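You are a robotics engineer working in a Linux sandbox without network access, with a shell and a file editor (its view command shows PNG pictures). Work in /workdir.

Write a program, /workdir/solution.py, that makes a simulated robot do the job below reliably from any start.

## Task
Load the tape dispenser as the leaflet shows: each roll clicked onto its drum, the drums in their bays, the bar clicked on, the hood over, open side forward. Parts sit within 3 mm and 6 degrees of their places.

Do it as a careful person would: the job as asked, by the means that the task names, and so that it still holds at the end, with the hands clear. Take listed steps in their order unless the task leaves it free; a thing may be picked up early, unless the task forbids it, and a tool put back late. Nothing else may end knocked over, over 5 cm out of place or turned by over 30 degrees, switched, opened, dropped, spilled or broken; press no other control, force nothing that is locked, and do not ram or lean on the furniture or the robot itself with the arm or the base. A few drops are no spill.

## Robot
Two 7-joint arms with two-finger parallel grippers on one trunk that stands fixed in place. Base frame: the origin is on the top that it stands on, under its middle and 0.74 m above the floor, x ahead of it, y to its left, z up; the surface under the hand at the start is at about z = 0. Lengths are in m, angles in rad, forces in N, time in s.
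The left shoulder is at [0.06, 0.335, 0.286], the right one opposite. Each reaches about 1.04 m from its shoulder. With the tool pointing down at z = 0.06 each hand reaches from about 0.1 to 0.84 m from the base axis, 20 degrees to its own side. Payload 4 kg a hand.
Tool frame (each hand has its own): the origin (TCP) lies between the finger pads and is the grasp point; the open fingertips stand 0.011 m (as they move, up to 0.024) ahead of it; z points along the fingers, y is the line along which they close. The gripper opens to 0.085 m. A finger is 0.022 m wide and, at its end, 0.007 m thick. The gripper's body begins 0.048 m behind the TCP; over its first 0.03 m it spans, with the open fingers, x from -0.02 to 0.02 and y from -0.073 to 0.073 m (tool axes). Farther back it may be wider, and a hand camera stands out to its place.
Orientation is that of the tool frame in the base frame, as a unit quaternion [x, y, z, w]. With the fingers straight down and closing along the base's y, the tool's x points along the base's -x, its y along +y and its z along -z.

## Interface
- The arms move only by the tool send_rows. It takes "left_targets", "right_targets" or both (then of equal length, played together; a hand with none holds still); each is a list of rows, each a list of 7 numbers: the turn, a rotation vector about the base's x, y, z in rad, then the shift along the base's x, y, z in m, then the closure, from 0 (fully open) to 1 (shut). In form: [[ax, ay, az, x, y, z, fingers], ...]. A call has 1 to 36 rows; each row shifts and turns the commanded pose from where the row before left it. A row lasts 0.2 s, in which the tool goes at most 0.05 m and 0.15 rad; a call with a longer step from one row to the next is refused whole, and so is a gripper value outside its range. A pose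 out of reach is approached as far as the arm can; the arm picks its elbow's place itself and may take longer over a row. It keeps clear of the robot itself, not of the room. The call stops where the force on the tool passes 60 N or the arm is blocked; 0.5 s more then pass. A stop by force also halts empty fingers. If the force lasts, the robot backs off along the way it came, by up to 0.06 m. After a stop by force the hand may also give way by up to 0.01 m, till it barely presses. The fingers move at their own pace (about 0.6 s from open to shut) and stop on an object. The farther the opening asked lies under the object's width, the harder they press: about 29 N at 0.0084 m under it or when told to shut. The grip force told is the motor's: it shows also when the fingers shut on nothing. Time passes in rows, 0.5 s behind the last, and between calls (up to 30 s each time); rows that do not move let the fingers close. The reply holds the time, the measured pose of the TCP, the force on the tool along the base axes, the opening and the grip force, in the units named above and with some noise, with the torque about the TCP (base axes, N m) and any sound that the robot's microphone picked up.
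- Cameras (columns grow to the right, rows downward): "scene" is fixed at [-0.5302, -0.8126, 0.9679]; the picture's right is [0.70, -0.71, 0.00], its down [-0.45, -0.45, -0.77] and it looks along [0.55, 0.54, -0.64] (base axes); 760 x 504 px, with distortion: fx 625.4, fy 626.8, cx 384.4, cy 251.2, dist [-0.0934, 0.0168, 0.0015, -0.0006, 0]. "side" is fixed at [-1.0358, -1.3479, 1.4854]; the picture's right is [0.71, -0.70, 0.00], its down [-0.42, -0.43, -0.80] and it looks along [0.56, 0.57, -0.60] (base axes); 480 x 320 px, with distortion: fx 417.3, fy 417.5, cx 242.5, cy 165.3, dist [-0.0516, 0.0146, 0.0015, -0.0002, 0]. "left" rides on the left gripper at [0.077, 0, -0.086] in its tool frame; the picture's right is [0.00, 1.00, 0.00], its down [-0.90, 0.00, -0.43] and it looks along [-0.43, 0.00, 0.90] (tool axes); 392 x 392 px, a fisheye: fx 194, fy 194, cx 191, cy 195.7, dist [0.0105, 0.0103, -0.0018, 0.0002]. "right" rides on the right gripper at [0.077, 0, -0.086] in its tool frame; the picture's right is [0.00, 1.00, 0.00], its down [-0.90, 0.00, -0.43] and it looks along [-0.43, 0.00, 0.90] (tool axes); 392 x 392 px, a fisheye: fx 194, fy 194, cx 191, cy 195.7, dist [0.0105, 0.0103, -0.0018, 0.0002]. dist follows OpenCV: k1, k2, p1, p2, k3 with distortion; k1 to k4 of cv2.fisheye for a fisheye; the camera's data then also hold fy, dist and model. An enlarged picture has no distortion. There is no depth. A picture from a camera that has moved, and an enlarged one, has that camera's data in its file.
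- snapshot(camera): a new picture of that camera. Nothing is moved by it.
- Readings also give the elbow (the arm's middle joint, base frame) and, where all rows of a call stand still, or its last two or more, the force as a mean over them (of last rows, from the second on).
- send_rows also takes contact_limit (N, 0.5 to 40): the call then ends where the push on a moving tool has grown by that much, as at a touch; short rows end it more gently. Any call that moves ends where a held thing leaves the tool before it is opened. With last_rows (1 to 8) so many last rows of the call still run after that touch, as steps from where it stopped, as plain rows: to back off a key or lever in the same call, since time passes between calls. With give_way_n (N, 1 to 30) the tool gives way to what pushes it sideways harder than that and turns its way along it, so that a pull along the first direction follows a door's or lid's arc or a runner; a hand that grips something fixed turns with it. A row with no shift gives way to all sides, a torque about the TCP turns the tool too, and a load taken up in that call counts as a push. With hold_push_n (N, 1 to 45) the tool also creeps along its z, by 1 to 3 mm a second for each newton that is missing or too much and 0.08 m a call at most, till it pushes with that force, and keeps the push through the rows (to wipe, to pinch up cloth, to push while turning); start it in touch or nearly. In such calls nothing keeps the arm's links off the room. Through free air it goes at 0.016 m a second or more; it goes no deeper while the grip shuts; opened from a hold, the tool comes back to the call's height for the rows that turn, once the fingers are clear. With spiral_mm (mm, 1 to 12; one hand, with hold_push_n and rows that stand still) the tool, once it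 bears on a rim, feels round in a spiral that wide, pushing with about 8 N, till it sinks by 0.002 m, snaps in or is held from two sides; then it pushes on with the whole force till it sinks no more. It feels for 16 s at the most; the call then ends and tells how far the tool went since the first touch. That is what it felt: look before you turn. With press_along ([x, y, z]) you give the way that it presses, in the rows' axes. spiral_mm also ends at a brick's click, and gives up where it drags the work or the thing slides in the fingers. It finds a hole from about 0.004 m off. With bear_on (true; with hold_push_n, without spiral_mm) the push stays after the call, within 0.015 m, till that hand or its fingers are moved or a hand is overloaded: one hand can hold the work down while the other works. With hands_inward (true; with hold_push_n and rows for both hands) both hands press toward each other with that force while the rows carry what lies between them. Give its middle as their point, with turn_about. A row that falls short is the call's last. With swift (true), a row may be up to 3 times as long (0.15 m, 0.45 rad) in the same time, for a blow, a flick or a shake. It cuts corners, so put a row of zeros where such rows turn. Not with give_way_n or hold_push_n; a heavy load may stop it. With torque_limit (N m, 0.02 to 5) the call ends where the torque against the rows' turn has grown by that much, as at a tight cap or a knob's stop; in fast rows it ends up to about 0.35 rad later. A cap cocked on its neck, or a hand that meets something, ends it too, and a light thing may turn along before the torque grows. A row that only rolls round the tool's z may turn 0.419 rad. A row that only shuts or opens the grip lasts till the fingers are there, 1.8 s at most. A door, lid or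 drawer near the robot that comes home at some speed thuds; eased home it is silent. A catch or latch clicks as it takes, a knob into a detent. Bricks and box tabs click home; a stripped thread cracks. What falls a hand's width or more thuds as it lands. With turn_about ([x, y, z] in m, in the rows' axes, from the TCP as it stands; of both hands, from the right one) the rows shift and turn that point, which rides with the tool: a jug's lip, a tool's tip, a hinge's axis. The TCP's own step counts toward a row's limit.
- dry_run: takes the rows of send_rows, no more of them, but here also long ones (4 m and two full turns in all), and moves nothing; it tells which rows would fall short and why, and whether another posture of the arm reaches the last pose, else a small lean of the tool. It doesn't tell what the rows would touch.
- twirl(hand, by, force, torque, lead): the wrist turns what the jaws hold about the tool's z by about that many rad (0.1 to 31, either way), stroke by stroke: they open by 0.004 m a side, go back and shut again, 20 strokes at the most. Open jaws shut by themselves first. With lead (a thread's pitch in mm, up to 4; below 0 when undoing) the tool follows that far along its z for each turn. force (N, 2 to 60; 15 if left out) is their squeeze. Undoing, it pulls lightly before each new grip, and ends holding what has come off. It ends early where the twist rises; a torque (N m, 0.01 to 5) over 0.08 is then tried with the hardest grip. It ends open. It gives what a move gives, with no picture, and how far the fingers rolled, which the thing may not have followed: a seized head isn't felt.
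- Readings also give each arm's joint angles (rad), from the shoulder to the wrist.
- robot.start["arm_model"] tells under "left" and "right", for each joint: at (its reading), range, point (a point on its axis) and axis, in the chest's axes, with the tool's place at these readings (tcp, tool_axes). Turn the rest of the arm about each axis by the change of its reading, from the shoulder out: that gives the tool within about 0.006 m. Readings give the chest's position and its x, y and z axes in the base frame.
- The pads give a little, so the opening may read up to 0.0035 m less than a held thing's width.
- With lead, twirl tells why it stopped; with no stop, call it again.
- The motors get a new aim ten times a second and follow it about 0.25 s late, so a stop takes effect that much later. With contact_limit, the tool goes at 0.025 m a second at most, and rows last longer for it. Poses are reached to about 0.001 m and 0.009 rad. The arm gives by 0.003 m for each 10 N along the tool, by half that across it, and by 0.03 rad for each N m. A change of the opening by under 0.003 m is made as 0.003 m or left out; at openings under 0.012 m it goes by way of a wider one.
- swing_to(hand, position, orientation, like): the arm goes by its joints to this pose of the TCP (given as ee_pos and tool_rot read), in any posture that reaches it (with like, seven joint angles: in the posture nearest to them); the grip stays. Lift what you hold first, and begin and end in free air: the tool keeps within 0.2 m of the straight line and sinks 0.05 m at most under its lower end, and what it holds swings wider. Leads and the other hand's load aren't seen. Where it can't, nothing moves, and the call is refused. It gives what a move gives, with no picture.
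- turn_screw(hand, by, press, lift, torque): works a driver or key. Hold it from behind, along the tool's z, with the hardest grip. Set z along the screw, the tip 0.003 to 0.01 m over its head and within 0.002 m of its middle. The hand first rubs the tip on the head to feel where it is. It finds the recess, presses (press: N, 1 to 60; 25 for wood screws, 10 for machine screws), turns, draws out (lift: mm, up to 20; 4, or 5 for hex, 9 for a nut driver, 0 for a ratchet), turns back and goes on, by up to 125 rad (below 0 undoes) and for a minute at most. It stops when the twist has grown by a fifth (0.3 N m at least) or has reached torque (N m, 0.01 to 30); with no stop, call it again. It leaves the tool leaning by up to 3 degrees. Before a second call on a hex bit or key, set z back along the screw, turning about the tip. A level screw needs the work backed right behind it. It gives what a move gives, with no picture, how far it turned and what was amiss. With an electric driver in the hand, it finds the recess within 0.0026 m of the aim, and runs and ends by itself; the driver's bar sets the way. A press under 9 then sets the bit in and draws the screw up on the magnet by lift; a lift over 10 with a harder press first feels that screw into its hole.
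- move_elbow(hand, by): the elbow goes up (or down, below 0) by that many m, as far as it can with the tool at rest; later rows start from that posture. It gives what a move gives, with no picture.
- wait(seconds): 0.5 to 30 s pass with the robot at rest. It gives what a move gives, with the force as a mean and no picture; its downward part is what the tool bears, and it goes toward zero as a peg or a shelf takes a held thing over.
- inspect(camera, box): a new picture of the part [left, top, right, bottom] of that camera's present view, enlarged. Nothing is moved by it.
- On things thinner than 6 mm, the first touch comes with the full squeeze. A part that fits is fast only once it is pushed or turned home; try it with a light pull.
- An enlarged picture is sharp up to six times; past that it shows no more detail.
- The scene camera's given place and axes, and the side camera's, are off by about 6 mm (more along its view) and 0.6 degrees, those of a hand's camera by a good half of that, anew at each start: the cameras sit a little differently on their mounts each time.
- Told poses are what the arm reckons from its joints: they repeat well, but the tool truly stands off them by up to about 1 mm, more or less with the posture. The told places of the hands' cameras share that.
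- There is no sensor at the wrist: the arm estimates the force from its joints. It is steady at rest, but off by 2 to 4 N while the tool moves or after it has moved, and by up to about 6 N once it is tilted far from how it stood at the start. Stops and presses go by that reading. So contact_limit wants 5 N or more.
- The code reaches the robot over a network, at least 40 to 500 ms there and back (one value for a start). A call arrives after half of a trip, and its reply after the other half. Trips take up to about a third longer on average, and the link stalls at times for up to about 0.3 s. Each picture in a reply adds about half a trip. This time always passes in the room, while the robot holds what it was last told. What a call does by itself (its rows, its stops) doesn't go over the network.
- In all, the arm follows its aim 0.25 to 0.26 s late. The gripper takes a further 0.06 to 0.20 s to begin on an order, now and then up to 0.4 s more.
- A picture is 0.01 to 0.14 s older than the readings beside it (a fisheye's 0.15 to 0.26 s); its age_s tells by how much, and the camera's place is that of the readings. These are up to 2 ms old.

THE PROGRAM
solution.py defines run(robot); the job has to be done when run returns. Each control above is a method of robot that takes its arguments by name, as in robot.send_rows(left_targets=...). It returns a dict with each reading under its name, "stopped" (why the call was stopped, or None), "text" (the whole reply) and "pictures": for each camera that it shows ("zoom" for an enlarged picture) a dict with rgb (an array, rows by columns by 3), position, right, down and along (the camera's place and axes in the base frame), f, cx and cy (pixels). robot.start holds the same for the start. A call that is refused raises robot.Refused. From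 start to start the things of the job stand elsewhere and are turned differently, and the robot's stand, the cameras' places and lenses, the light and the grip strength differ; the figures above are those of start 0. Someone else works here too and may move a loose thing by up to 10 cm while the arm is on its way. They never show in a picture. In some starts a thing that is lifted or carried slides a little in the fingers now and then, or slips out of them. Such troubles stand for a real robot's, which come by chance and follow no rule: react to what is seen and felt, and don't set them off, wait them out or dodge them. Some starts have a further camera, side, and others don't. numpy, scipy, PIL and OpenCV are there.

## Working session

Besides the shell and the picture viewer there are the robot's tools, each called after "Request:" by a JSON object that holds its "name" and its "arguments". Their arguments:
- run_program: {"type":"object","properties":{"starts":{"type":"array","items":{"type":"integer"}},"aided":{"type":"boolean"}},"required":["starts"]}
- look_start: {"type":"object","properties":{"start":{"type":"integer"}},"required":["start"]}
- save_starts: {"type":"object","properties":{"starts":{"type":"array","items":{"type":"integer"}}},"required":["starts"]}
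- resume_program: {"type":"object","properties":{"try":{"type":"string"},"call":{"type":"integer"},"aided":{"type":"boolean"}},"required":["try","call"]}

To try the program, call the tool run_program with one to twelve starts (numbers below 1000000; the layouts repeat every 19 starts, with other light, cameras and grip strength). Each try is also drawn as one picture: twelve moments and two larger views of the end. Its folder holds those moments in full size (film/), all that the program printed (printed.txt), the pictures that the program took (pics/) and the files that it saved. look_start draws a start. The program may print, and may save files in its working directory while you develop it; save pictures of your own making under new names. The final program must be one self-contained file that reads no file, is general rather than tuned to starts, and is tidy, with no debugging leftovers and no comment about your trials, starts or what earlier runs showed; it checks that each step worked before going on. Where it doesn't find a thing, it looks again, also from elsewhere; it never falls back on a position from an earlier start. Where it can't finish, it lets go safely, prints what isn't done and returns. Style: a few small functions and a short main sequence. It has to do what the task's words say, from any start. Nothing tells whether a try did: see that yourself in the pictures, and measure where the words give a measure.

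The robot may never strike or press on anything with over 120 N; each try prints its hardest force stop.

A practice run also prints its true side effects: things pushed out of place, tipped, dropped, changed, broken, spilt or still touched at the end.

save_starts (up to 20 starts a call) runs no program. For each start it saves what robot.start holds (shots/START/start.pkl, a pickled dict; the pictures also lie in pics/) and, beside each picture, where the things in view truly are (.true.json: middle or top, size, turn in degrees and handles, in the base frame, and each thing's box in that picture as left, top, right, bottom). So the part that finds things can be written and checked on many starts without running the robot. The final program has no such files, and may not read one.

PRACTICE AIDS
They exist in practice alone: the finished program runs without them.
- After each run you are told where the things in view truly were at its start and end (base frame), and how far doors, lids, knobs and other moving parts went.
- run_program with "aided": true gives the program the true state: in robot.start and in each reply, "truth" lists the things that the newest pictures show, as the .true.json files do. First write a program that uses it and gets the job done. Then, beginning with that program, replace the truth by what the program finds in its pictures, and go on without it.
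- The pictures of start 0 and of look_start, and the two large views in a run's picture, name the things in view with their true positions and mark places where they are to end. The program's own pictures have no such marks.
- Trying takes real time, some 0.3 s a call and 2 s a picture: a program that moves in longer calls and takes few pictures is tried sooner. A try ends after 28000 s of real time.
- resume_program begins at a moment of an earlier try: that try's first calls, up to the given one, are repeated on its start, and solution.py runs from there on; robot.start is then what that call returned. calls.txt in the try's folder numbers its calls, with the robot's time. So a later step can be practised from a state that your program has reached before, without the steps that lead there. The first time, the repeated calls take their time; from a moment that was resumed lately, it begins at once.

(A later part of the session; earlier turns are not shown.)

```bash
cd /workdir; cat src/a_shapes.py src/b_arm.py
```

```text
"""Loads the tape dispenser: rolls onto drums, drums into their bays, then the bar and the hood.

Every thing has a small solid model. The models are found in the pictures by their edges and
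colours, and the same models keep the arms clear of the things. A pose is a 4 x 4 matrix.
"""
import itertools
from collections import namedtuple
from functools import lru_cache

import cv2
import numpy as np
from scipy.optimize import least_squares
from scipy.sparse.csgraph import dijkstra
from scipy.spatial import ConvexHull, cKDTree
from scipy.spatial.distance import cdist
from scipy.spatial.transform import Rotation

MM = 0.001
DEG = np.pi / 180
X, Y, Z = np.eye(3)
RANDOM = np.random.default_rng(0)


class Trouble(Exception):
    """A step didn't work out."""


class Missing(Trouble):
    """A thing can't be found."""


class Refusal(Trouble):
    """The robot won't do a call."""


# ---------------------------------------------------------------- poses

def frame(shift=(0, 0, 0), turn=(0, 0, 0)):
    """A pose, or a stack of them, from a shift and a rotation vector."""
    shift, turn = np.broadcast_arrays(shift, turn)
    pose = np.zeros((*shift.shape[:-1], 4, 4)) + np.eye(4)
    pose[..., :3, :3] = Rotation.from_rotvec(np.array(turn, float).reshape(-1, 3)).as_matrix().reshape(*turn.shape, 3)
    pose[..., :3, 3] = shift
    return pose


def spin(angle, axis=Z):
    return frame(turn=angle * np.asarray(axis))


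def raised(pose, height):
    return frame(height * Z) @ pose


def axes_frame(y, z, origin=(0, 0, 0)):
    pose = frame(origin)
    pose[:3, :3] = np.column_stack([np.cross(y, z), y, z])
    return pose


def inverse(pose):
    return np.linalg.inv(pose)


def carry(pose, points):
    """The points as one pose, or each of a stack of poses, places them."""
    points = np.asarray(points, float)
    if points.ndim == 1:
        return pose[..., :3, :3] @ points + pose[..., :3, 3]
    return points @ np.swapaxes(pose[..., :3, :3], -1, -2) + pose[..., None, :3, 3]


def unit(v):
    return v / np.maximum(np.linalg.norm(v, axis=-1, keepdims=True), 1e-12)


def turn_between(a, b):
    return Rotation.from_matrix(b[..., :3, :3] @ np.swapaxes(a[..., :3, :3], -1, -2)).as_rotvec()


def apart(a, b):
    """Distance and angle between poses."""
    return (np.linalg.norm(a[..., :3, 3] - b[..., :3, 3], axis=-1),
            np.linalg.norm(turn_between(a, b), axis=-1))


# ---------------------------------------------------------------- solid models (sizes in mm)

def box(x0, x1, y0, y1, z0, z1):
    return np.array(list(itertools.product((x0, x1), (y0, y1), (z0, z1))), float)


def circle(x, y, radius, z, count=24):
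    angle = np.arange(count) * 2 * np.pi / count
    return np.column_stack([x + radius * np.cos(angle), y + radius * np.sin(angle), z + 0 * angle])


def peg(x, y, radius, z0, z1, top=None, count=24):
    return np.vstack([circle(x, y, radius, z0, count), circle(x, y, top or radius, z1, count)])


def slab(x0, x1, outline):
    """An outline in y and z, drawn out along x."""
    return np.array([(x, y, z) for x in (x0, x1) for y, z in outline], float)


def ring_edges(x, y, radius, z):
    points = circle(x, y, radius, z, max(12, int(2 * radius)))
    out = unit(points - (x, y, z))
    return np.stack([points * MM, np.cross(Z, out), 0 * out + Z, out], 1)


def hull_edges(hull, step):
    """Samples along the edges: place, direction and the normals of the two faces."""
    samples = []
    for face, (corners, neighbours) in enumerate(zip(hull.simplices, hull.neighbors)):
        for k, other in enumerate(neighbours):
            n1, n2 = hull.equations[[face, other], :3]
            if face < other and n1 @ n2 < 0.9999:
                a, b = hull.points[np.delete(corners, k)]
                count = max(1, round(np.linalg.norm(b - a) / step))
                samples += [(a + (b - a) * (i + 0.5) / count, unit(b - a), n1, n2) for i in range(count)]
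    return np.array(samples)


def hull_skin(hull, step=4 * MM):
    samples = []
    for a, b, c in hull.points[hull.simplices]:
        count = int(max(np.linalg.norm([b - a, c - a, c - b], axis=1)) / step) + 1
        u, v = np.nonzero(np.add.outer(np.arange(count + 1), np.arange(count + 1)) <= count)
        samples.append(a + np.outer(u / count, b - a) + np.outer(v / count, c - a))
    return np.vstack(samples)


def thinned(points, step):
    """Indices of one point for each cell of a grid."""
    return np.unique(np.floor(points / step + 0.37), axis=0, return_index=True)[1]


def inside(solids, points):
    return np.any([np.all(points @ s[:, :3].T + s[:, 3] < 0, 1) for s in solids], 0)


def hidden(solids, points, eye):
    """Which points have one of the convex solids between them and the eye."""
    covered = np.zeros(len(points), bool)
    for planes in solids:
        height = points @ planes[:, :3].T + planes[:, 3] + 0.3 * MM
        rise = (eye - points) @ planes[:, :3].T
        cross = -height / np.where(np.abs(rise) < 1e-12, 1e-12, rise)
        enter = np.where(rise < 0, cross, 0).max(1).clip(0)
        covered |= enter < np.where(rise > -1e-12, cross, 1).min(1).clip(None, 1)
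    return covered


class Shape:
    """Convex pieces, given by their corners, with rings drawn on them and patches of colour.

    Creases show from every side; edges of round pieces show only as outlines.
    Clear pieces take up room but hide nothing.
    """

    def __init__(self, pieces, paint, rings=(), drawn=None, clear=(), step=3):
        def hulls(corner_sets):
            return [ConvexHull(corners * MM) for corners in corner_sets]

        self.solids = [np.unique(hull.equations.round(7), axis=0) for hull in hulls(pieces)]
        edges = np.concatenate([hull_edges(hull, step * MM) for hull in hulls(drawn or pieces)])
        if not drawn:
            place, _, n1, n2 = edges.transpose(1, 0, 2)
            filled = sum(inside(self.solids, place + 0.4 * MM * (i * n1 + j * n2))
                         for i, j in ((1, -1), (1, 1), (-1, 1)))
            edges = edges[filled % 2 == 0]
        sharp = np.sum(edges[:, 2] * edges[:, 3], 1) < 0.9
        self.creases = np.concatenate([edges[sharp]] + [ring_edges(*ring) for ring in rings])
        self.outlines = edges[~sharp]
        skin = np.vstack([hull_skin(hull) for hull in hulls([*pieces, *clear])])
        self.skin = skin[thinned(skin, 3 * MM)]
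        self.paint = {colour: np.array(points, float) * MM for colour, points in paint.items()}

    def join(self, other, pose):
        """Takes in another shape that sits on this one."""
        def moved(edges):
            return edges @ pose[:3, :3].T + np.outer((1, 0, 0, 0), pose[:3, 3])

        self.creases = np.concatenate([self.creases, moved(other.creases)])
        self.outlines = np.concatenate([self.outlines, moved(other.outlines)])
        self.skin = np.vstack([self.skin, carry(pose, other.skin)])
        self.solids += [planes @ inverse(pose) for planes in other.solids]
        self.paint.update({colour: carry(pose, points) for colour, points in other.paint.items()})
        return self

    def on_table(self, pose):
        return raised(pose, -carry(pose, self.skin)[:, 2].min())

    def visible(self, eye):
        """The edge samples that show from a place given in the shape's own frame."""
        place, _, n1, n2 = self.outlines.transpose(1, 0, 2)
        grazed = np.sum(n1 * (eye - place), 1) * np.sum(n2 * (eye - place), 1) < 0
        edges = np.concatenate([self.creases, self.outlines[grazed]])
        return edges[~hidden(self.solids, edges[:, 0], eye)]


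def lattice(xs, ys, z):
    return list(itertools.product(xs, ys, [z]))


ROLL_WIDTH = {"yellow": 12, "red": 24, "blue": 36}
BAY_X = {"yellow": -60, "red": -12, "blue": 48}
AXLE_Y, AXLE_Z = 16, 70
ROLL_OUTER, ROLL_INNER, ROLL_SEAT = 45.5, 38, 13
POST_X, POST_Y, POST_Z = 72, -70, 52
PLATE_Z, KNOB_TOP = 14, 135
HOLES_X, HOLE_FLOOR = (-102, 0, 102), 4
QUARTERS = [spin(k * 90 * DEG) for k in range(4)]


def dispenser_shape():
    pieces = [box(-105, 105, -86, 86, 0, PLATE_Z)]
    for x, web in ((-81, (-7, 0)), (-39, (-1.5, 1.5)), (15, (-1.5, 1.5)), (81, (0, 7))):
        for side in (-1, 1):
            outline = ((5.4, PLATE_Z), (36, PLATE_Z), (17, 84), (10.4, 84), (5.4, 76))
            pieces.append(slab(x - 7, x + 7, [(AXLE_Y + side * y, z) for y, z in outline]))
        pieces.append(box(x - 7, x + 7, AXLE_Y - 5.4, AXLE_Y + 5.4, PLATE_Z, 65))
        pieces.append(box(x + web[0], x + web[1], AXLE_Y - 5.4, AXLE_Y + 5.4, 65, 76))
    for side in (-1, 1):
        pieces.append(peg(side * POST_X, POST_Y, 6, PLATE_Z, POST_Z))
        pieces.append(peg(side * POST_X, POST_Y, 2.7, POST_Z, 62))
        pieces += [box(side * 88 - 10, side * 88 + 10, y - 2, y + 2, PLATE_Z, 20) for y in (-42, 74.5)]
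    dots = {"yellow": -61, "red": -12, "blue": 49}
    paint = {"teal": lattice(range(-96, 97, 24), (-78, -34, 16, 64), PLATE_Z)}
    return Shape(pieces, paint, rings=[(x, -51, 8.5, PLATE_Z) for x in dots.values()], step=4)


def drum_pieces(width):
    top = ROLL_SEAT + width
    spoke = slab(-2, 2, ((0, ROLL_SEAT), (37.5, ROLL_SEAT), (37.5, top - 4), (34.5, top), (0, top)))
    arms = [carry(turn, piece) for turn in QUARTERS for piece in (spoke, box(-5, 5, 0, 43, 10, ROLL_SEAT))]
    return [peg(0, 0, 5, 0, top + 13), peg(0, 0, 10, 10, top)] + arms


def drum_paint(colour):
    top = ROLL_SEAT + ROLL_WIDTH[colour]
    spoke = [(r, 0, top - 1) for r in (6, 14, 22, 30)] + [(r, 0, ROLL_SEAT - 1) for r in (22, 38)] + [(0, 0, top + 8)]
    return {colour: [carry(turn, point) for turn in QUARTERS for point in spoke]}


def roll_shape(width):
    rims = [circle(0, 0, r, z) for r in (ROLL_INNER + 0.6, ROLL_OUTER - 0.3) for z in (0.3, width - 0.3)]
    pieces = [np.vstack([rim[[k - 1, k]] for rim in rims]) for k in range(24)]
    paint = {"cream": [*circle(0, 0, 41.7, width, 16), *circle(0, 0, 42.5, 0.15 * width, 16)]}
    return Shape(pieces, paint, rings=[(0, 0, ROLL_INNER, z) for z in (0, width)],
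                 drawn=[peg(0, 0, ROLL_OUTER, 0, width, count=64)])


def drum_shape(colour):
    return Shape(drum_pieces(ROLL_WIDTH[colour]), drum_paint(colour), step=2.5)


def loaded_shape(colour, pinch=0.0):
    """A drum with its roll, which a grip across its faces makes narrower by a share."""
    width = ROLL_WIDTH[colour]
    return drum_shape(colour).join(roll_shape(width * (1 - pinch)), frame((ROLL_SEAT + width * pinch / 2) * MM * Z))


def bar_shape():
    return Shape([box(-88, 88, -8, 8, -6, 6)], {"steel": lattice(range(-56, 57, 14), [0], 6)},
                 rings=[(x, 0, 3.6, z) for x in (-POST_X, POST_X) for z in (-6, 6)])


KNOB = [peg(0, 0, 11.5, 112, 115), peg(0, 0, 9.5, 115, KNOB_TOP)]


def hood_shape(toppled=False):
    """Of the clear sheets, only some edges show reliably: the lid's, or if it has toppled the side walls'."""
    lid = [box(x, x + length, -55, 55, 111.9, 112) for x, length in ((-92, 184), (-89, 178))]
    sides = [box(x, x + 3, -55, 55, 0, 112) for x in (-92, 89)]
    return Shape(KNOB, {"black": [*circle(0, 0, 4, 132, 6), *circle(0, 0, 4, 122, 6)]},
                 drawn=KNOB + (sides if toppled else lid), clear=[box(-92, 92, -55, 55, 0, 112)], step=8)


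def board_shape():
    paint = {"wood": lattice((-140, -70, -35, 35, 70, 140), (-36, -18, 18, 36), PLATE_Z)}
    return Shape([box(-150, 150, -48, 48, 0, PLATE_Z)], paint,
                 rings=[(x, 0, 5.3, PLATE_Z) for x in HOLES_X], step=5)


def leaflet_shape():
    sheet = [(x, -96 + 148 * k, 265 * k) for x in range(-180, 181, 40) for k in (0.12, 0.36, 0.6, 0.84)]
    return Shape([slab(-210, 210, ((-96, 0), (52, 266), (96, 0)))], {"cream": sheet}, step=10)


def carton_shape():
    return Shape([box(-100, 100, -55, 55, 0, 110)], {"wood": lattice(range(-80, 81, 40), (-40, 0, 40), 110)},
                 step=6)


# ---------------------------------------------------------------- the robot's body

SIDES = ("left", "right")
OPEN = 0.085
FINGER_STEP = OPEN / 255
PAD_HALF = 0.011


def tip_reach(opening):
    """How far the fingertips stand ahead of the TCP."""
    return 0.011 + np.sqrt(0.0567 ** 2 - (opening / 2 - 0.0055) ** 2) - 0.043


def box_balls(x0, x1, y0, y1, z0, z1, radius):
    """Balls (x, y, z, radius) that fill a box given in mm."""
    spans = [np.linspace(a + radius, b - radius, int(np.ceil((b - a - 2 * radius) / (1.5 * radius))) + 1)
             if b - a > 2 * radius else [(a + b) / 2] for a, b in ((x0, x1), (y0, y1), (z0, z1))]
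    return np.array(list(itertools.product(*spans, [radius]))) * MM


def rod_balls(a, b, radius, count):
    """Balls along the line from a to b, or along each of many such lines."""
    centres = a[..., None, :] + np.linspace(0, 1, count)[:, None] * (b - a)[..., None, :]
    return np.concatenate([centres, np.full((*centres.shape[:-1], 1), radius)], -1)


@lru_cache(maxsize=None)
def hand_balls(opening):
    gap, tip = opening / 2 / MM, tip_reach(opening) / MM
    finger = np.vstack([box_balls(-12, 12, gap - 0.5, gap + 8, tip - 16, tip + 0.5, 4.3),
                        box_balls(-12.5, 12.5, gap - 0.5, gap + 13.5, tip - 42, tip - 7, 7),
                        box_balls(-16, 16, gap, gap + 31, tip - 64, tip - 33, 13),
                        box_balls(-22, 22, 0, 64 + gap / 4, -98, -42, 22)])
    return np.vstack([finger, finger * (1, -1, 1, 1), box_balls(-40, 40, -40, 40, -190, -80, 40),
                      box_balls(-57, -25, -28, 28, -122, -78, 16), box_balls(30, 98, -26, 26, -116, -80, 18),
                      box_balls(30, 78, -48, 48, -168, -132, 18)])


def placed_balls(pose, balls):
    centres = carry(pose, balls[:, :3])
    return np.concatenate([centres, np.broadcast_to(balls[:, 3:], (*centres.shape[:-1], 1))], -1)


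MAST = np.vstack([box_balls(-58, 58, -58, 58, -30, 110, 58), box_balls(-130, 90, -45, 45, 60, 130, 35),
                  rod_balls(np.array([0.01, 0, 0.1]), np.array([-0.21, 0, 0.95]), 0.03, 30),
                  box_balls(-260, -120, -80, 80, 850, 980, 60)])


class Chain:
    """Kinematics of one arm, for many postures at once."""

    def __init__(self, start, side):
        model = start["arm_model"][side]
        chest = axes_frame(*np.array(start["chest axes"])[1:], start["chest position"])
        self.zero, self.limits = np.array(model["at"]), np.array(model["range"])
        self.points = carry(chest, model["point"])
        self.axes = unit(np.array(model["axis"]) @ chest[:3, :3].T)
        self.cross = np.cross(np.eye(3), self.axes[:, None])
        self.tool = chest @ axes_frame(*unit(np.array(model["tool_axes"]))[1:], model["tcp"])
        self.column = rod_balls(self.points[0] * (1, 1, 0), self.points[1] + 0.02 * Z, 0.06, 10)
        self.folded = rod_balls(self.points[1], self.points[1] + 0.3 * Z, 0.085, 6)

    def forward(self, joints):
        """Tool poses, and a point and the axis of each joint."""
        turn = (np.atleast_2d(joints) - self.zero)[..., None, None]
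        steps = np.eye(3) + np.sin(turn) * self.cross + (1 - np.cos(turn)) * (self.cross @ self.cross)
        link = np.tile(np.eye(4), (len(turn), 1, 1))
        points, axes = [], []
        for k in range(7):
            points.append(carry(link, self.points[k]))
            axes.append(link[:, :3, :3] @ self.axes[k])
            link[:, :3, :3] = link[:, :3, :3] @ steps[:, k]
            link[:, :3, 3] = points[-1] - link[:, :3, :3] @ self.points[k]
        return link @ self.tool, np.stack(points, 1), np.stack(axes, 1)

    def facing(self, bearing, lean=0.3, bend=1.7):
        """Elbow-up postures toward these bearings, with the tool pointing down."""
        bearing = np.atleast_1d(bearing)
        joints = np.tile([0, lean, 0, bend, 0, np.pi - lean - bend, 0.0], (len(bearing), 1))
        joints[:, 0] = bearing * self.axes[0, 2]
        return joints

    def solve(self, poses, joints=None):
        """Postures with the elbow up that reach the poses, and which of them do."""
        if joints is None:
            wrist = carry(poses, -0.31 * Z) - self.points[0]
            joints = self.facing(np.arctan2(wrist[:, 1], wrist[:, 0]).clip(-2.6, 2.6))
            tool, _, axes = self.forward(joints)
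            joints[:, 6] = np.arctan2(np.sum(np.cross(tool[:, :3, 1], poses[:, :3, 1]) * axes[:, 6], 1),
                                      np.sum(tool[:, :3, 1] * poses[:, :3, 1], 1))
        joints = np.array(np.broadcast_to(joints, (len(poses), 7)))
        for rounds_left in range(28, 0, -1):
            tool, points, axes = self.forward(joints)
            miss = np.hstack([poses[:, :3, 3] - tool[:, :3, 3], 0.3 * turn_between(tool, poses)])
            rates = np.concatenate([np.cross(axes, tool[:, None, :3, 3] - points), 0.3 * axes], 2)
            drift = np.outer(-0.3 * joints[:, 2] * (rounds_left > 5), np.eye(7)[2])
            wanted = miss - np.einsum("nj,nji->ni", drift, rates)
            damped = np.swapaxes(rates, 1, 2) @ rates + 2e-4 * np.eye(6)
            step = drift + (rates @ np.linalg.solve(damped, wanted[..., None]))[..., 0]
            joints += step / np.maximum(1, np.abs(step).max(1, keepdims=True) / 0.4)
            joints[:, 6] = (joints[:, 6] + np.pi) % (2 * np.pi) - np.pi
            joints[:, :6] = joints[:, :6].clip(self.limits[:6, 0] + 0.04, self.limits[:6, 1] - 0.04)
        return joints, (np.linalg.norm(miss, axis=1) < 0.5 * MM) & (np.abs(joints[:, 6]) < 2.9)

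    def balls(self, joints, carried):
        """The moving links, then the balls that ride with the tool."""
        tool, points, _ = self.forward(joints)
        shoulder, elbow, wrist = points[:, 1], points[:, 3], points[:, 5]
        return np.concatenate([rod_balls(shoulder, elbow, 0.064, 10)[:, 2:], rod_balls(elbow, wrist, 0.058, 8),
                               rod_balls(wrist, carry(tool, -0.19 * Z), 0.05, 4), placed_balls(tool, carried)], 1)
```

```bash
cd /workdir; cat src/e_things.py src/f_hand.py
```

```text
# ---------------------------------------------------------------- the things and how they are held

class Grasp(namedtuple("Grasp", "tool width opening cost in_air")):
    """The tool's pose in a thing's frame, and how wide the fingers stand when they hold and when they come.

    in_air tells whether it will do for taking the thing from the other hand.
    """

    @property
    def within(self):
        return self.width > self.opening


# Poses in the frame of a base thing, the heights over them through which a load is lowered,
# and how far over such a height it may come to rest.
Goal = namedtuple("Goal", "base poses stages slack")


def yaws(step):
    return [spin(angle * DEG) for angle in range(0, 360, step)]


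def pinches(point, into, closing, width, opening, tilts, copies, cost=0.0):
    """Grasps with the lowest corner of the pads at a point (mm), leaning by these degrees."""
    grasps = []
    for tilt, across in itertools.product(sorted({*tilts, *-np.array(tilts)}), (closing, -closing)):
        z = carry(spin(tilt * DEG, across), into)
        x = np.cross(across, z)
        lead = PAD_HALF * np.sign(tilt) * (x - np.cross(across, into) * max(0, 1 - abs(tilt) / 45))
        tool = axes_frame(across, z, np.array(point) * MM + lead - tip_reach(width * MM) * z)
        grasps += [Grasp(copy @ tool, width * MM, opening * MM, cost + 0.6 * (tilt / 45) ** 2, tilt == 0)
                   for copy in copies]
    return grasps


def stub_grasps(width):
    half_turn = yaws(15)[:12]
    return (pinches((0, 0, ROLL_SEAT + width + 2), -Z, Y, 10, 28, (0, 15, 30, 45, 58, 70), half_turn)
            + pinches((0, 0, 8), Z, Y, 10, 28, (0, 30), half_turn))


def face_grasps(width):
    copies = [quarter @ spin(turn * DEG) for quarter in QUARTERS for turn in (35, 45, 55)]
    return pinches((30, 0, ROLL_SEAT + width / 2), -X, Z, width, width + 14, (0,), copies)


def roll_grasps(width):
    """By the wall; or, if it is deep enough, on the backs of the fingers, which keeps the roll round."""
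    flips = [np.eye(4), frame((0, 0, width * MM), np.pi * X)]
    turns = [turn @ flip for turn in yaws(15) for flip in flips]
    by_wall = pinches((0, 41.7, max(2, width - 26)), -Z, Y, 8.3, 17, (0, 15, 30, 45, 58), turns, 3)
    within = pinches((0, 0, width - 12), -Z, Y, 56, 46, (0, 15, 30), turns[:24]) if width > 15 else []
    return by_wall + [grasp._replace(in_air=False) for grasp in within]


def rim_presses(width):
    return pinches((0, 0, ROLL_SEAT + width), -Z, Y, 74, 74, (0, 15, 30, 45), yaws(15)[:12])


def bar_presses():
    """With the fingers side by side along the bar, or shut and across it."""
    return (pinches((0, 0, 0), -Z, X, 4, 4, (0, 15, 30), [np.eye(4)])
            + pinches((0, 0, 0), -Z, Y, 0, 0, (0, 15, 30, 45), [np.eye(4)], 0.5))


def knob_presses():
    return pinches((0, 0, KNOB_TOP), -Z, Y, 0, 0, (0, 15, 30, 45), yaws(15)[:12])


def knob_grasps():
    """From above; or nearly across the knob, for a hood that has toppled."""
    across = pinches((0, 6, 127), carry(spin(-15 * DEG, X), Y), X, 19, 36, (0,), QUARTERS[::2], 2)
    return pinches((0, 0, 118), -Z, Y, 19, 36, (0, 15, 30, 45, 58), yaws(15)[:12]) + across


def wall_grasps():
    """By the foot of a side wall, for sliding a hood that has toppled."""
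    return pinches((90.5, 0, 18), Z, X, 3, 30, (30, 45, 58), QUARTERS[::2])


def bar_grasps():
    flips = [np.eye(4), spin(np.pi, X)]
    tilts = (0, 15, 30, 45)
    flat = [pinches((x, 0, -3), -Z, Y, 16, 29, tilts, flips, abs(x) / 20) for x in (0, -25, 25, -45, 45)]
    on_edge = [pinches((x, 5, 0), Y, Z, 12, 29, tilts, flips, 1) for x in (-50, 50)]
    return sum(flat + on_edge, [])


class Thing:
    """A thing's model, the ways it can lie (tilt, turn and period in degrees), and where it is.

    Pinched is its shape in a hard grip, and toppled its shape as it shows when it has fallen over.
    Its twins are the turns after which it looks the same.
    """

    def __init__(self, name, shape, rests, grasps=(), soft=False, pinched=None, toppled=None):
        self.name, self.kind, self.shape, self.grasps = name, name.split()[-1], shape, list(grasps)
        self.soft, self.pinched, self.toppled, self.sided = soft, pinched, toppled, name in ("dispenser", "hood")
        self.rests = [(shape.on_table(spin(tilt * DEG, X) @ spin(turn * DEG)), period * DEG)
                      for tilt, turn, period in rests]
        self.middle = (shape.skin.min(0) + shape.skin.max(0)) / 2
        self.probes = shape.skin[thinned(shape.skin, np.ptp(shape.skin, axis=0).max() / 8)]
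        self.twins = [np.eye(4)]
        if self.kind in ("roll", "bar"):
            self.twins.append(frame(2 * self.middle * Z, np.pi * X))
        self.pose, self.last_pose, self.missed_at, self.sure = None, np.eye(4), None, False
        self.identified, self.clarity, self.slips = False, 1.0, 0

    @property
    def centre(self):
        return carry(self.pose, self.middle)

    def lies_toppled(self, pose):
        return self.toppled is not None and abs(pose[2, 2]) < 0.5 and pose[2, 3] < 0.09

    def model(self, pose):
        return self.toppled if self.lies_toppled(pose) else self.shape


def make_things():
    things = [Thing("leaflet", leaflet_shape(), [(0, 0, 360)]),
              Thing("carton", carton_shape(), [(0, 0, 180)]),
              Thing("dispenser", dispenser_shape(), [(0, 0, 360)]),
              Thing("board", board_shape(), [(0, 0, 180)]),
              Thing("hood", hood_shape(), [(0, 0, 180), (90, 0, 360)], knob_grasps(), toppled=hood_shape(True)),
              Thing("bar", bar_shape(), [(0, 0, 180), (90, 0, 180)], bar_grasps())]
    for colour, width in ROLL_WIDTH.items():
        fallen = [(tilt, 45, 360) for tilt in (19, 98, 148)]
        wheel = [(tilt, turn, 360) for tilt in (19, 90, 162) for turn in (0, 45)]
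        things += [Thing(f"{colour} drum", drum_shape(colour), [(0, 0, 90), (180, 0, 90), *fallen],
                         [grasp._replace(in_air=True) for grasp in stub_grasps(width)]),
                   Thing(f"{width} mm roll", roll_shape(width), [(0, 0, 1), (90, 0, 180)], roll_grasps(width),
                         soft=True),
                   Thing(f"loaded {colour} drum", loaded_shape(colour), [(0, 0, 90), (180, 0, 90), *wheel],
                         stub_grasps(width) + face_grasps(width), pinched=loaded_shape(colour, 0.1))]
    return {thing.name: thing for thing in things}


# ---------------------------------------------------------------- moving

class Hand:
    """One arm: its readings, its moves and what it holds."""

    def __init__(self, bench, side):
        self.bench, self.side = bench, side
        self.chain = Chain(bench.robot.start, side)
        self.eye = inverse(self.pose) @ camera_pose(bench.robot.start["pictures"][side])
        self.asked = self.opening
        self.load, self.grasp, self.grip, self.width, self.felt = None, None, None, 0, None
        self.shunned = []

    def reading(self, name):
        return self.bench.state[f"{self.side}_{name}"]

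    @property
    def pose(self):
        return frame(self.reading("ee_pos"), Rotation.from_quat(self.reading("tool_rot")).as_rotvec())

    @property
    def joints(self):
        return np.array(self.reading("joint angles"))

    @property
    def opening(self):
        return float(np.clip(self.reading("gripper_width"), 0, OPEN))

    @property
    def squeeze(self):
        return self.reading("finger_force")

    @property
    def other(self):
        return next(hand for hand in self.bench.hands if hand is not self)

    def carried(self):
        """The hand and its load as balls in the tool's frame."""
        if not self.load:
            return hand_balls(self.opening)
        points = carry(self.grip, self.load.probes)
        return np.vstack([hand_balls(self.opening), np.c_[points, np.full(len(points), 4 * MM)]])

    def body(self):
        return self.chain.balls(self.joints, hand_balls(self.opening))[0]

    def send(self, steps, **limits):
        rows = [[*map(float, step), 1 - self.asked / OPEN] for step in steps]
        return self.bench.call("send_rows", **{f"{self.side}_targets": rows}, **limits)

    def set_opening(self, opening):
        if abs(opening - self.asked) > 1e-4:
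            self.asked = opening
            self.send([np.zeros(6)])

    def move(self, pose, speed=0.025, **limits):
        """Goes straight to the pose; tells whether the move was stopped."""
        way = np.r_[turn_between(self.pose, pose), pose[:3, 3] - self.pose[:3, 3]]
        count = min(36, int(max(np.linalg.norm(way[:3]) / 0.1, np.linalg.norm(way[3:]) / speed)) + 1)
        return bool(self.send([way / count] * count, **limits)["stopped"])

    def reach(self, pose, **limits):
        """A straight move that has to arrive."""
        for _ in range(3):
            self.move(pose, **limits)
            self.check_load()
            distance, angle = apart(self.pose, pose)
            if distance < 3 * MM and angle < 2 * DEG:
                return
        self.shunned.append(pose)
        raise Trouble(f"the {self.side} hand was held up")

    def swing(self, joints, halvings=2):
        """Goes by the joints, in legs that are short enough to follow the planned way."""
        for goal in np.linspace(self.joints, joints, int(np.abs(joints - self.joints).max() / 1.3) + 2)[1:]:
            pose = self.chain.forward(goal)[0][0]
            try:
                self.bench.call("swing_to", hand=self.side, position=pose[:3, 3].tolist(), like=goal.tolist(),
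                                orientation=Rotation.from_matrix(pose[:3, :3]).as_quat().tolist())
            except Refusal:
                if halvings:
                    self.swing((self.joints + goal) / 2, halvings - 1)
                    self.swing(goal, halvings - 1)
            self.check_load()
            if apart(self.pose, pose)[0] > 0.015:
                raise Trouble(f"the {self.side} arm didn't get through")

    def shut_gently(self, opening):
        """Finds the lightest grip that holds: more than about 2 N would flatten a ring."""
        for attempt in range(12):
            self.set_opening(opening + 5 * MM)
            self.asked = opening
            self.send([np.zeros(6)] * 4)
            if 0.55 < self.squeeze < 2 + 0.2 * attempt or opening < 6 * MM:
                return
            if self.squeeze < 2:
                opening -= FINGER_STEP
            else:
                opening = max(opening + FINGER_STEP, self.opening - 0.4 * MM)

    def take_hold(self, thing, grasp):
        if grasp.within:
            self.set_opening(grasp.width)
        elif thing.soft:
            self.shut_gently(grasp.width)
        else:
            self.set_opening(0)
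        if not -6.5 * MM < self.opening - grasp.width < 3.5 * MM or self.squeeze < 0.5 and not grasp.within:
            self.set_opening(grasp.opening)
            thing.sure = False
            raise Trouble(f"the fingers missed the {thing.name}")
        self.load, self.grasp, self.grip = thing, grasp, inverse(self.pose) @ thing.pose
        self.width, self.felt = self.opening, thing.pose

    def let_go(self, opening):
        self.load = None
        self.set_opening(opening)

    def track_load(self, squeeze_before):
        """Keeps up with the load's pose, and with the place where it was last felt."""
        self.load.pose = self.pose @ self.grip
        if max(squeeze_before, self.squeeze) > 0.5:
            self.felt = self.load.pose

    def check_load(self, unseen=False):
        if self.load and (self.opening < self.width / 2 or unseen and self.squeeze < 0.5):
            thing, self.load = self.load, None
            thing.pose, thing.missed_at, thing.sure, thing.slips = self.felt, thing.pose, False, thing.slips + 1
            raise Trouble(f"the {thing.name} slipped out")


class Room:
    """What one arm has to keep clear of: with the other arm as it stands, or else folded away."""

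    def __init__(self, hand, without=(), other_arm=True, extra=MAST[:0]):
        self.hand, things = hand, hand.bench.things
        skins = [carry(t.pose, t.shape.skin) for t in things.values()
                 if t.pose is not None and t is not hand.load and t not in without]
        self.things = cKDTree(np.vstack(skins + [-Z]))
        other = hand.other
        self.balls = np.vstack([MAST, extra, other.chain.column, other.body() if other_arm else other.chain.folded])
        self.body = cKDTree(self.balls[:, :3])
        self.wall = hand.bench.wall()

    def gaps(self, joints, carried):
        """For each posture the least gap to anything but the table, and the height of its lowest point."""
        balls = self.hand.chain.balls(joints, carried)
        centres, radii = balls[..., :3], balls[..., 3]
        distance, nearest = self.body.query(centres, k=3, distance_upper_bound=0.2)
        gap = (distance - self.balls[nearest.clip(0, len(self.balls) - 1), 3]).min(-1)
        gap = np.minimum(gap, self.things.query(centres, distance_upper_bound=0.12, eps=0.02)[0])
        gap = np.minimum(gap, centres @ self.wall[:3] + self.wall[3])
        own = np.concatenate([np.broadcast_to(self.hand.chain.column[::2], (len(balls), 5, 4)), balls[:, :5]], 1)
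        far = np.linalg.norm(centres[:, 14:, None] - own[:, None, :, :3], axis=-1) - own[:, None, :, 3]
        gap[:, 14:] = np.minimum(gap[:, 14:], far.min(-1))
        return (gap - radii).min(1).clip(None, 0.06), (centres[..., 2] - radii).min(1)

    def rate(self, tools, carried, ways=(), least=3 * MM, in_tool=False, upright=0.7):
        """Cost of each tool pose, come to from these offsets, and the posture at the farthest offset."""
        chain, hand = self.hand.chain, self.hand
        _, first, copies = np.unique(tools[:, :3].round(4) + 0.0, axis=0, return_index=True, return_inverse=True)
        tools = tools[first]
        joints, fine = chain.solve(tools)
        cost = np.where(fine, upright * (np.arccos(-tools[:, 2, 2].clip(-1, 1)) / (45 * DEG)) ** 2, np.inf)
        for pose in hand.shunned:
            distance, angle = apart(tools, pose)
            cost += 3 * np.exp(-(distance / 0.15) ** 2 - (angle / 0.5) ** 2)
        for way in (0 * Z, *ways):
            left = np.flatnonzero(cost < np.inf)
            if not len(left):
                break
            poses = tools[left]
            poses[:, :3, 3] += poses[:, :3, :3] @ way if in_tool else way
            reached, fine = chain.solve(poses, joints[left]) if way.any() else (joints[left], True)
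            gap, lowest = self.gaps(reached, carried)
            fine &= (np.abs(reached - joints[left]).max(1) < 0.9) & (gap > least) & (lowest > 0)
            crowding = 3 * np.exp(-gap.clip(0) / 0.006) + 0.8 * np.exp(-gap.clip(0) / 0.03)
            cost[left] += np.where(fine, (crowding + strain(reached)) / (1 + len(ways)) ** 0.5, np.inf)
            joints[left] = reached
        cost += 0.06 * np.abs(joints - hand.joints).max(1)
        return cost[copies.ravel()], joints[copies.ravel()]

    def route(self, goal):
        """Postures that lead to the goal through free air, high over the table."""
        start, carried = self.hand.joints, self.hand.carried()
        gap, lowest = self.gaps(np.array([start, goal]), carried)
        if gap[1] < -2 * MM or lowest[1] < 0.03:
            return None
        margin = np.minimum(0.022, np.minimum(0.7 * gap, gap - 2 * MM))
        floor = np.minimum(self.hand.bench.floor, lowest - 0.008)

        def free(joints):
            ends = np.abs(joints[:, None] - [start, goal]).max(-1) < 0.35
            gaps, heights = self.gaps(joints, carried)
            return (gaps > np.where(ends, margin, 0.022).min(1)) & (heights > floor.min())

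        def leg_free(a, b):
            return free(np.linspace(a, b, int(np.abs(b - a) @ (25, 25, 15, 20, 10, 10, 4)) + 2)).all()

        if leg_free(start, goal):
            return [goal]
        between = postures_between(self.hand.chain, start, goal)
        return shortest_way(np.vstack([start, goal, between[free(between)][:200]]), leg_free)


def postures_between(chain, start, goal, count=500):
    """Random postures about the way between two, with the arm more or less drawn in."""
    along, drawn_in, scatter = RANDOM.uniform((-0.1, 0, 0), (1.1, 1, 1.3), (count, 3)).T[..., None]
    joints = start + along * (goal - start)
    joints += drawn_in * (chain.facing(0, -0.1) - joints) * (0, 1, 1, 1, 1, 1, 0)
    joints += scatter * RANDOM.normal(size=(count, 7)) * (0.3, 0.2, 0.05, 0.25, 0.2, 0.3, 0.3)
    return joints.clip(chain.limits[:, 0] + 0.1, chain.limits[:, 1] - 0.1)


def shortest_way(postures, leg_free):
    """The postures that lead from the first to the second by free legs, if there are such."""
    lengths, checked = cdist(*[postures * (1, 1, 0.7, 0.8, 0.5, 0.5, 0.2)] * 2) + 0.15, set()
    for _ in range(600):
        before = dijkstra(lengths, indices=1, return_predecessors=True)[1]
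        path = [0]
        while path[-1] > 1 or len(path) == 1:
            path.append(before[path[-1]])
        if path[-1] < 0:
            break
        for a, b in zip(path, path[1:]):
            if (a, b) not in checked and not leg_free(postures[a], postures[b]):
                lengths[a, b] = lengths[b, a] = 0
                break
            checked.add((a, b))
        else:
            return postures[path[1:]]
    return None


def strain(joints):
    """A cost for postures that are stretched, twisted, behind the mast or near the ends of the joints."""
    size = np.abs(joints)
    excess = np.array([(joints[:, 0] - 1.85) / 0.25, (0.55 - size[:, 3]) / 0.25, (size[:, 3] - 2.3) / 0.2,
                       (size[:, 5] - 1.8) / 0.2, (size[:, 6] - 2.4) / 0.5])
    return (np.sum(excess.clip(0) ** 2, 0) + 2 * size[:, 2] ** 2 + 0.1 * size[:, 4] ** 2
            + 0.4 * np.exp(-(size[:, 5] / 0.25) ** 2))


def make_way(hand, postures):
    """Folds the other arm away if it is near these postures."""
    other = hand.other
    busy = hand.chain.balls(postures, hand.carried()).reshape(-1, 4)[::2]

    def gap(joints):
        balls = other.chain.balls(joints, other.carried())[:, ::2]
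        return np.array([(cdist(b[:, :3], busy[:, :3]) - b[:, 3:] - busy[:, 3]).min() for b in balls])

    if gap(other.joints)[0] > 0.09:
        return
    parks = np.vstack([other.chain.facing(np.arange(-2.1, 2.2, 0.3), lean, 1.65) for lean in (-0.1, -0.35, -0.55)])
    parks[:, 6] = other.joints[6].clip(-2.5, 2.5)
    cost = 3 * np.exp(-gap(parks) / 0.06) + 0.15 * np.abs(parks - other.joints).max(1)
    cost += 0.5 * (parks[:, 0] - 0.9).clip(0) + strain(parks)
    cost[Room(other).gaps(parks, other.carried())[0] < 0.03] = np.inf
    for k in np.argsort(cost)[:3]:
        if cost[k] == np.inf or follow(other, parks[k]):
            return


def follow(hand, goal):
    """Takes an arm to a posture while the other stays; tells whether there was a way."""
    legs = Room(hand).route(goal)
    for leg in [] if legs is None else legs:
        hand.swing(leg)
    return legs is not None


def travel(hand, goal):
    make_way(hand, np.linspace(hand.joints, goal, 5)[1:])
    try:
        if not follow(hand, goal):
            raise Trouble(f"no free way for the {hand.side} arm")
    except Trouble:
        hand.shunned.append(hand.chain.forward(goal)[0][0])
        raise
```

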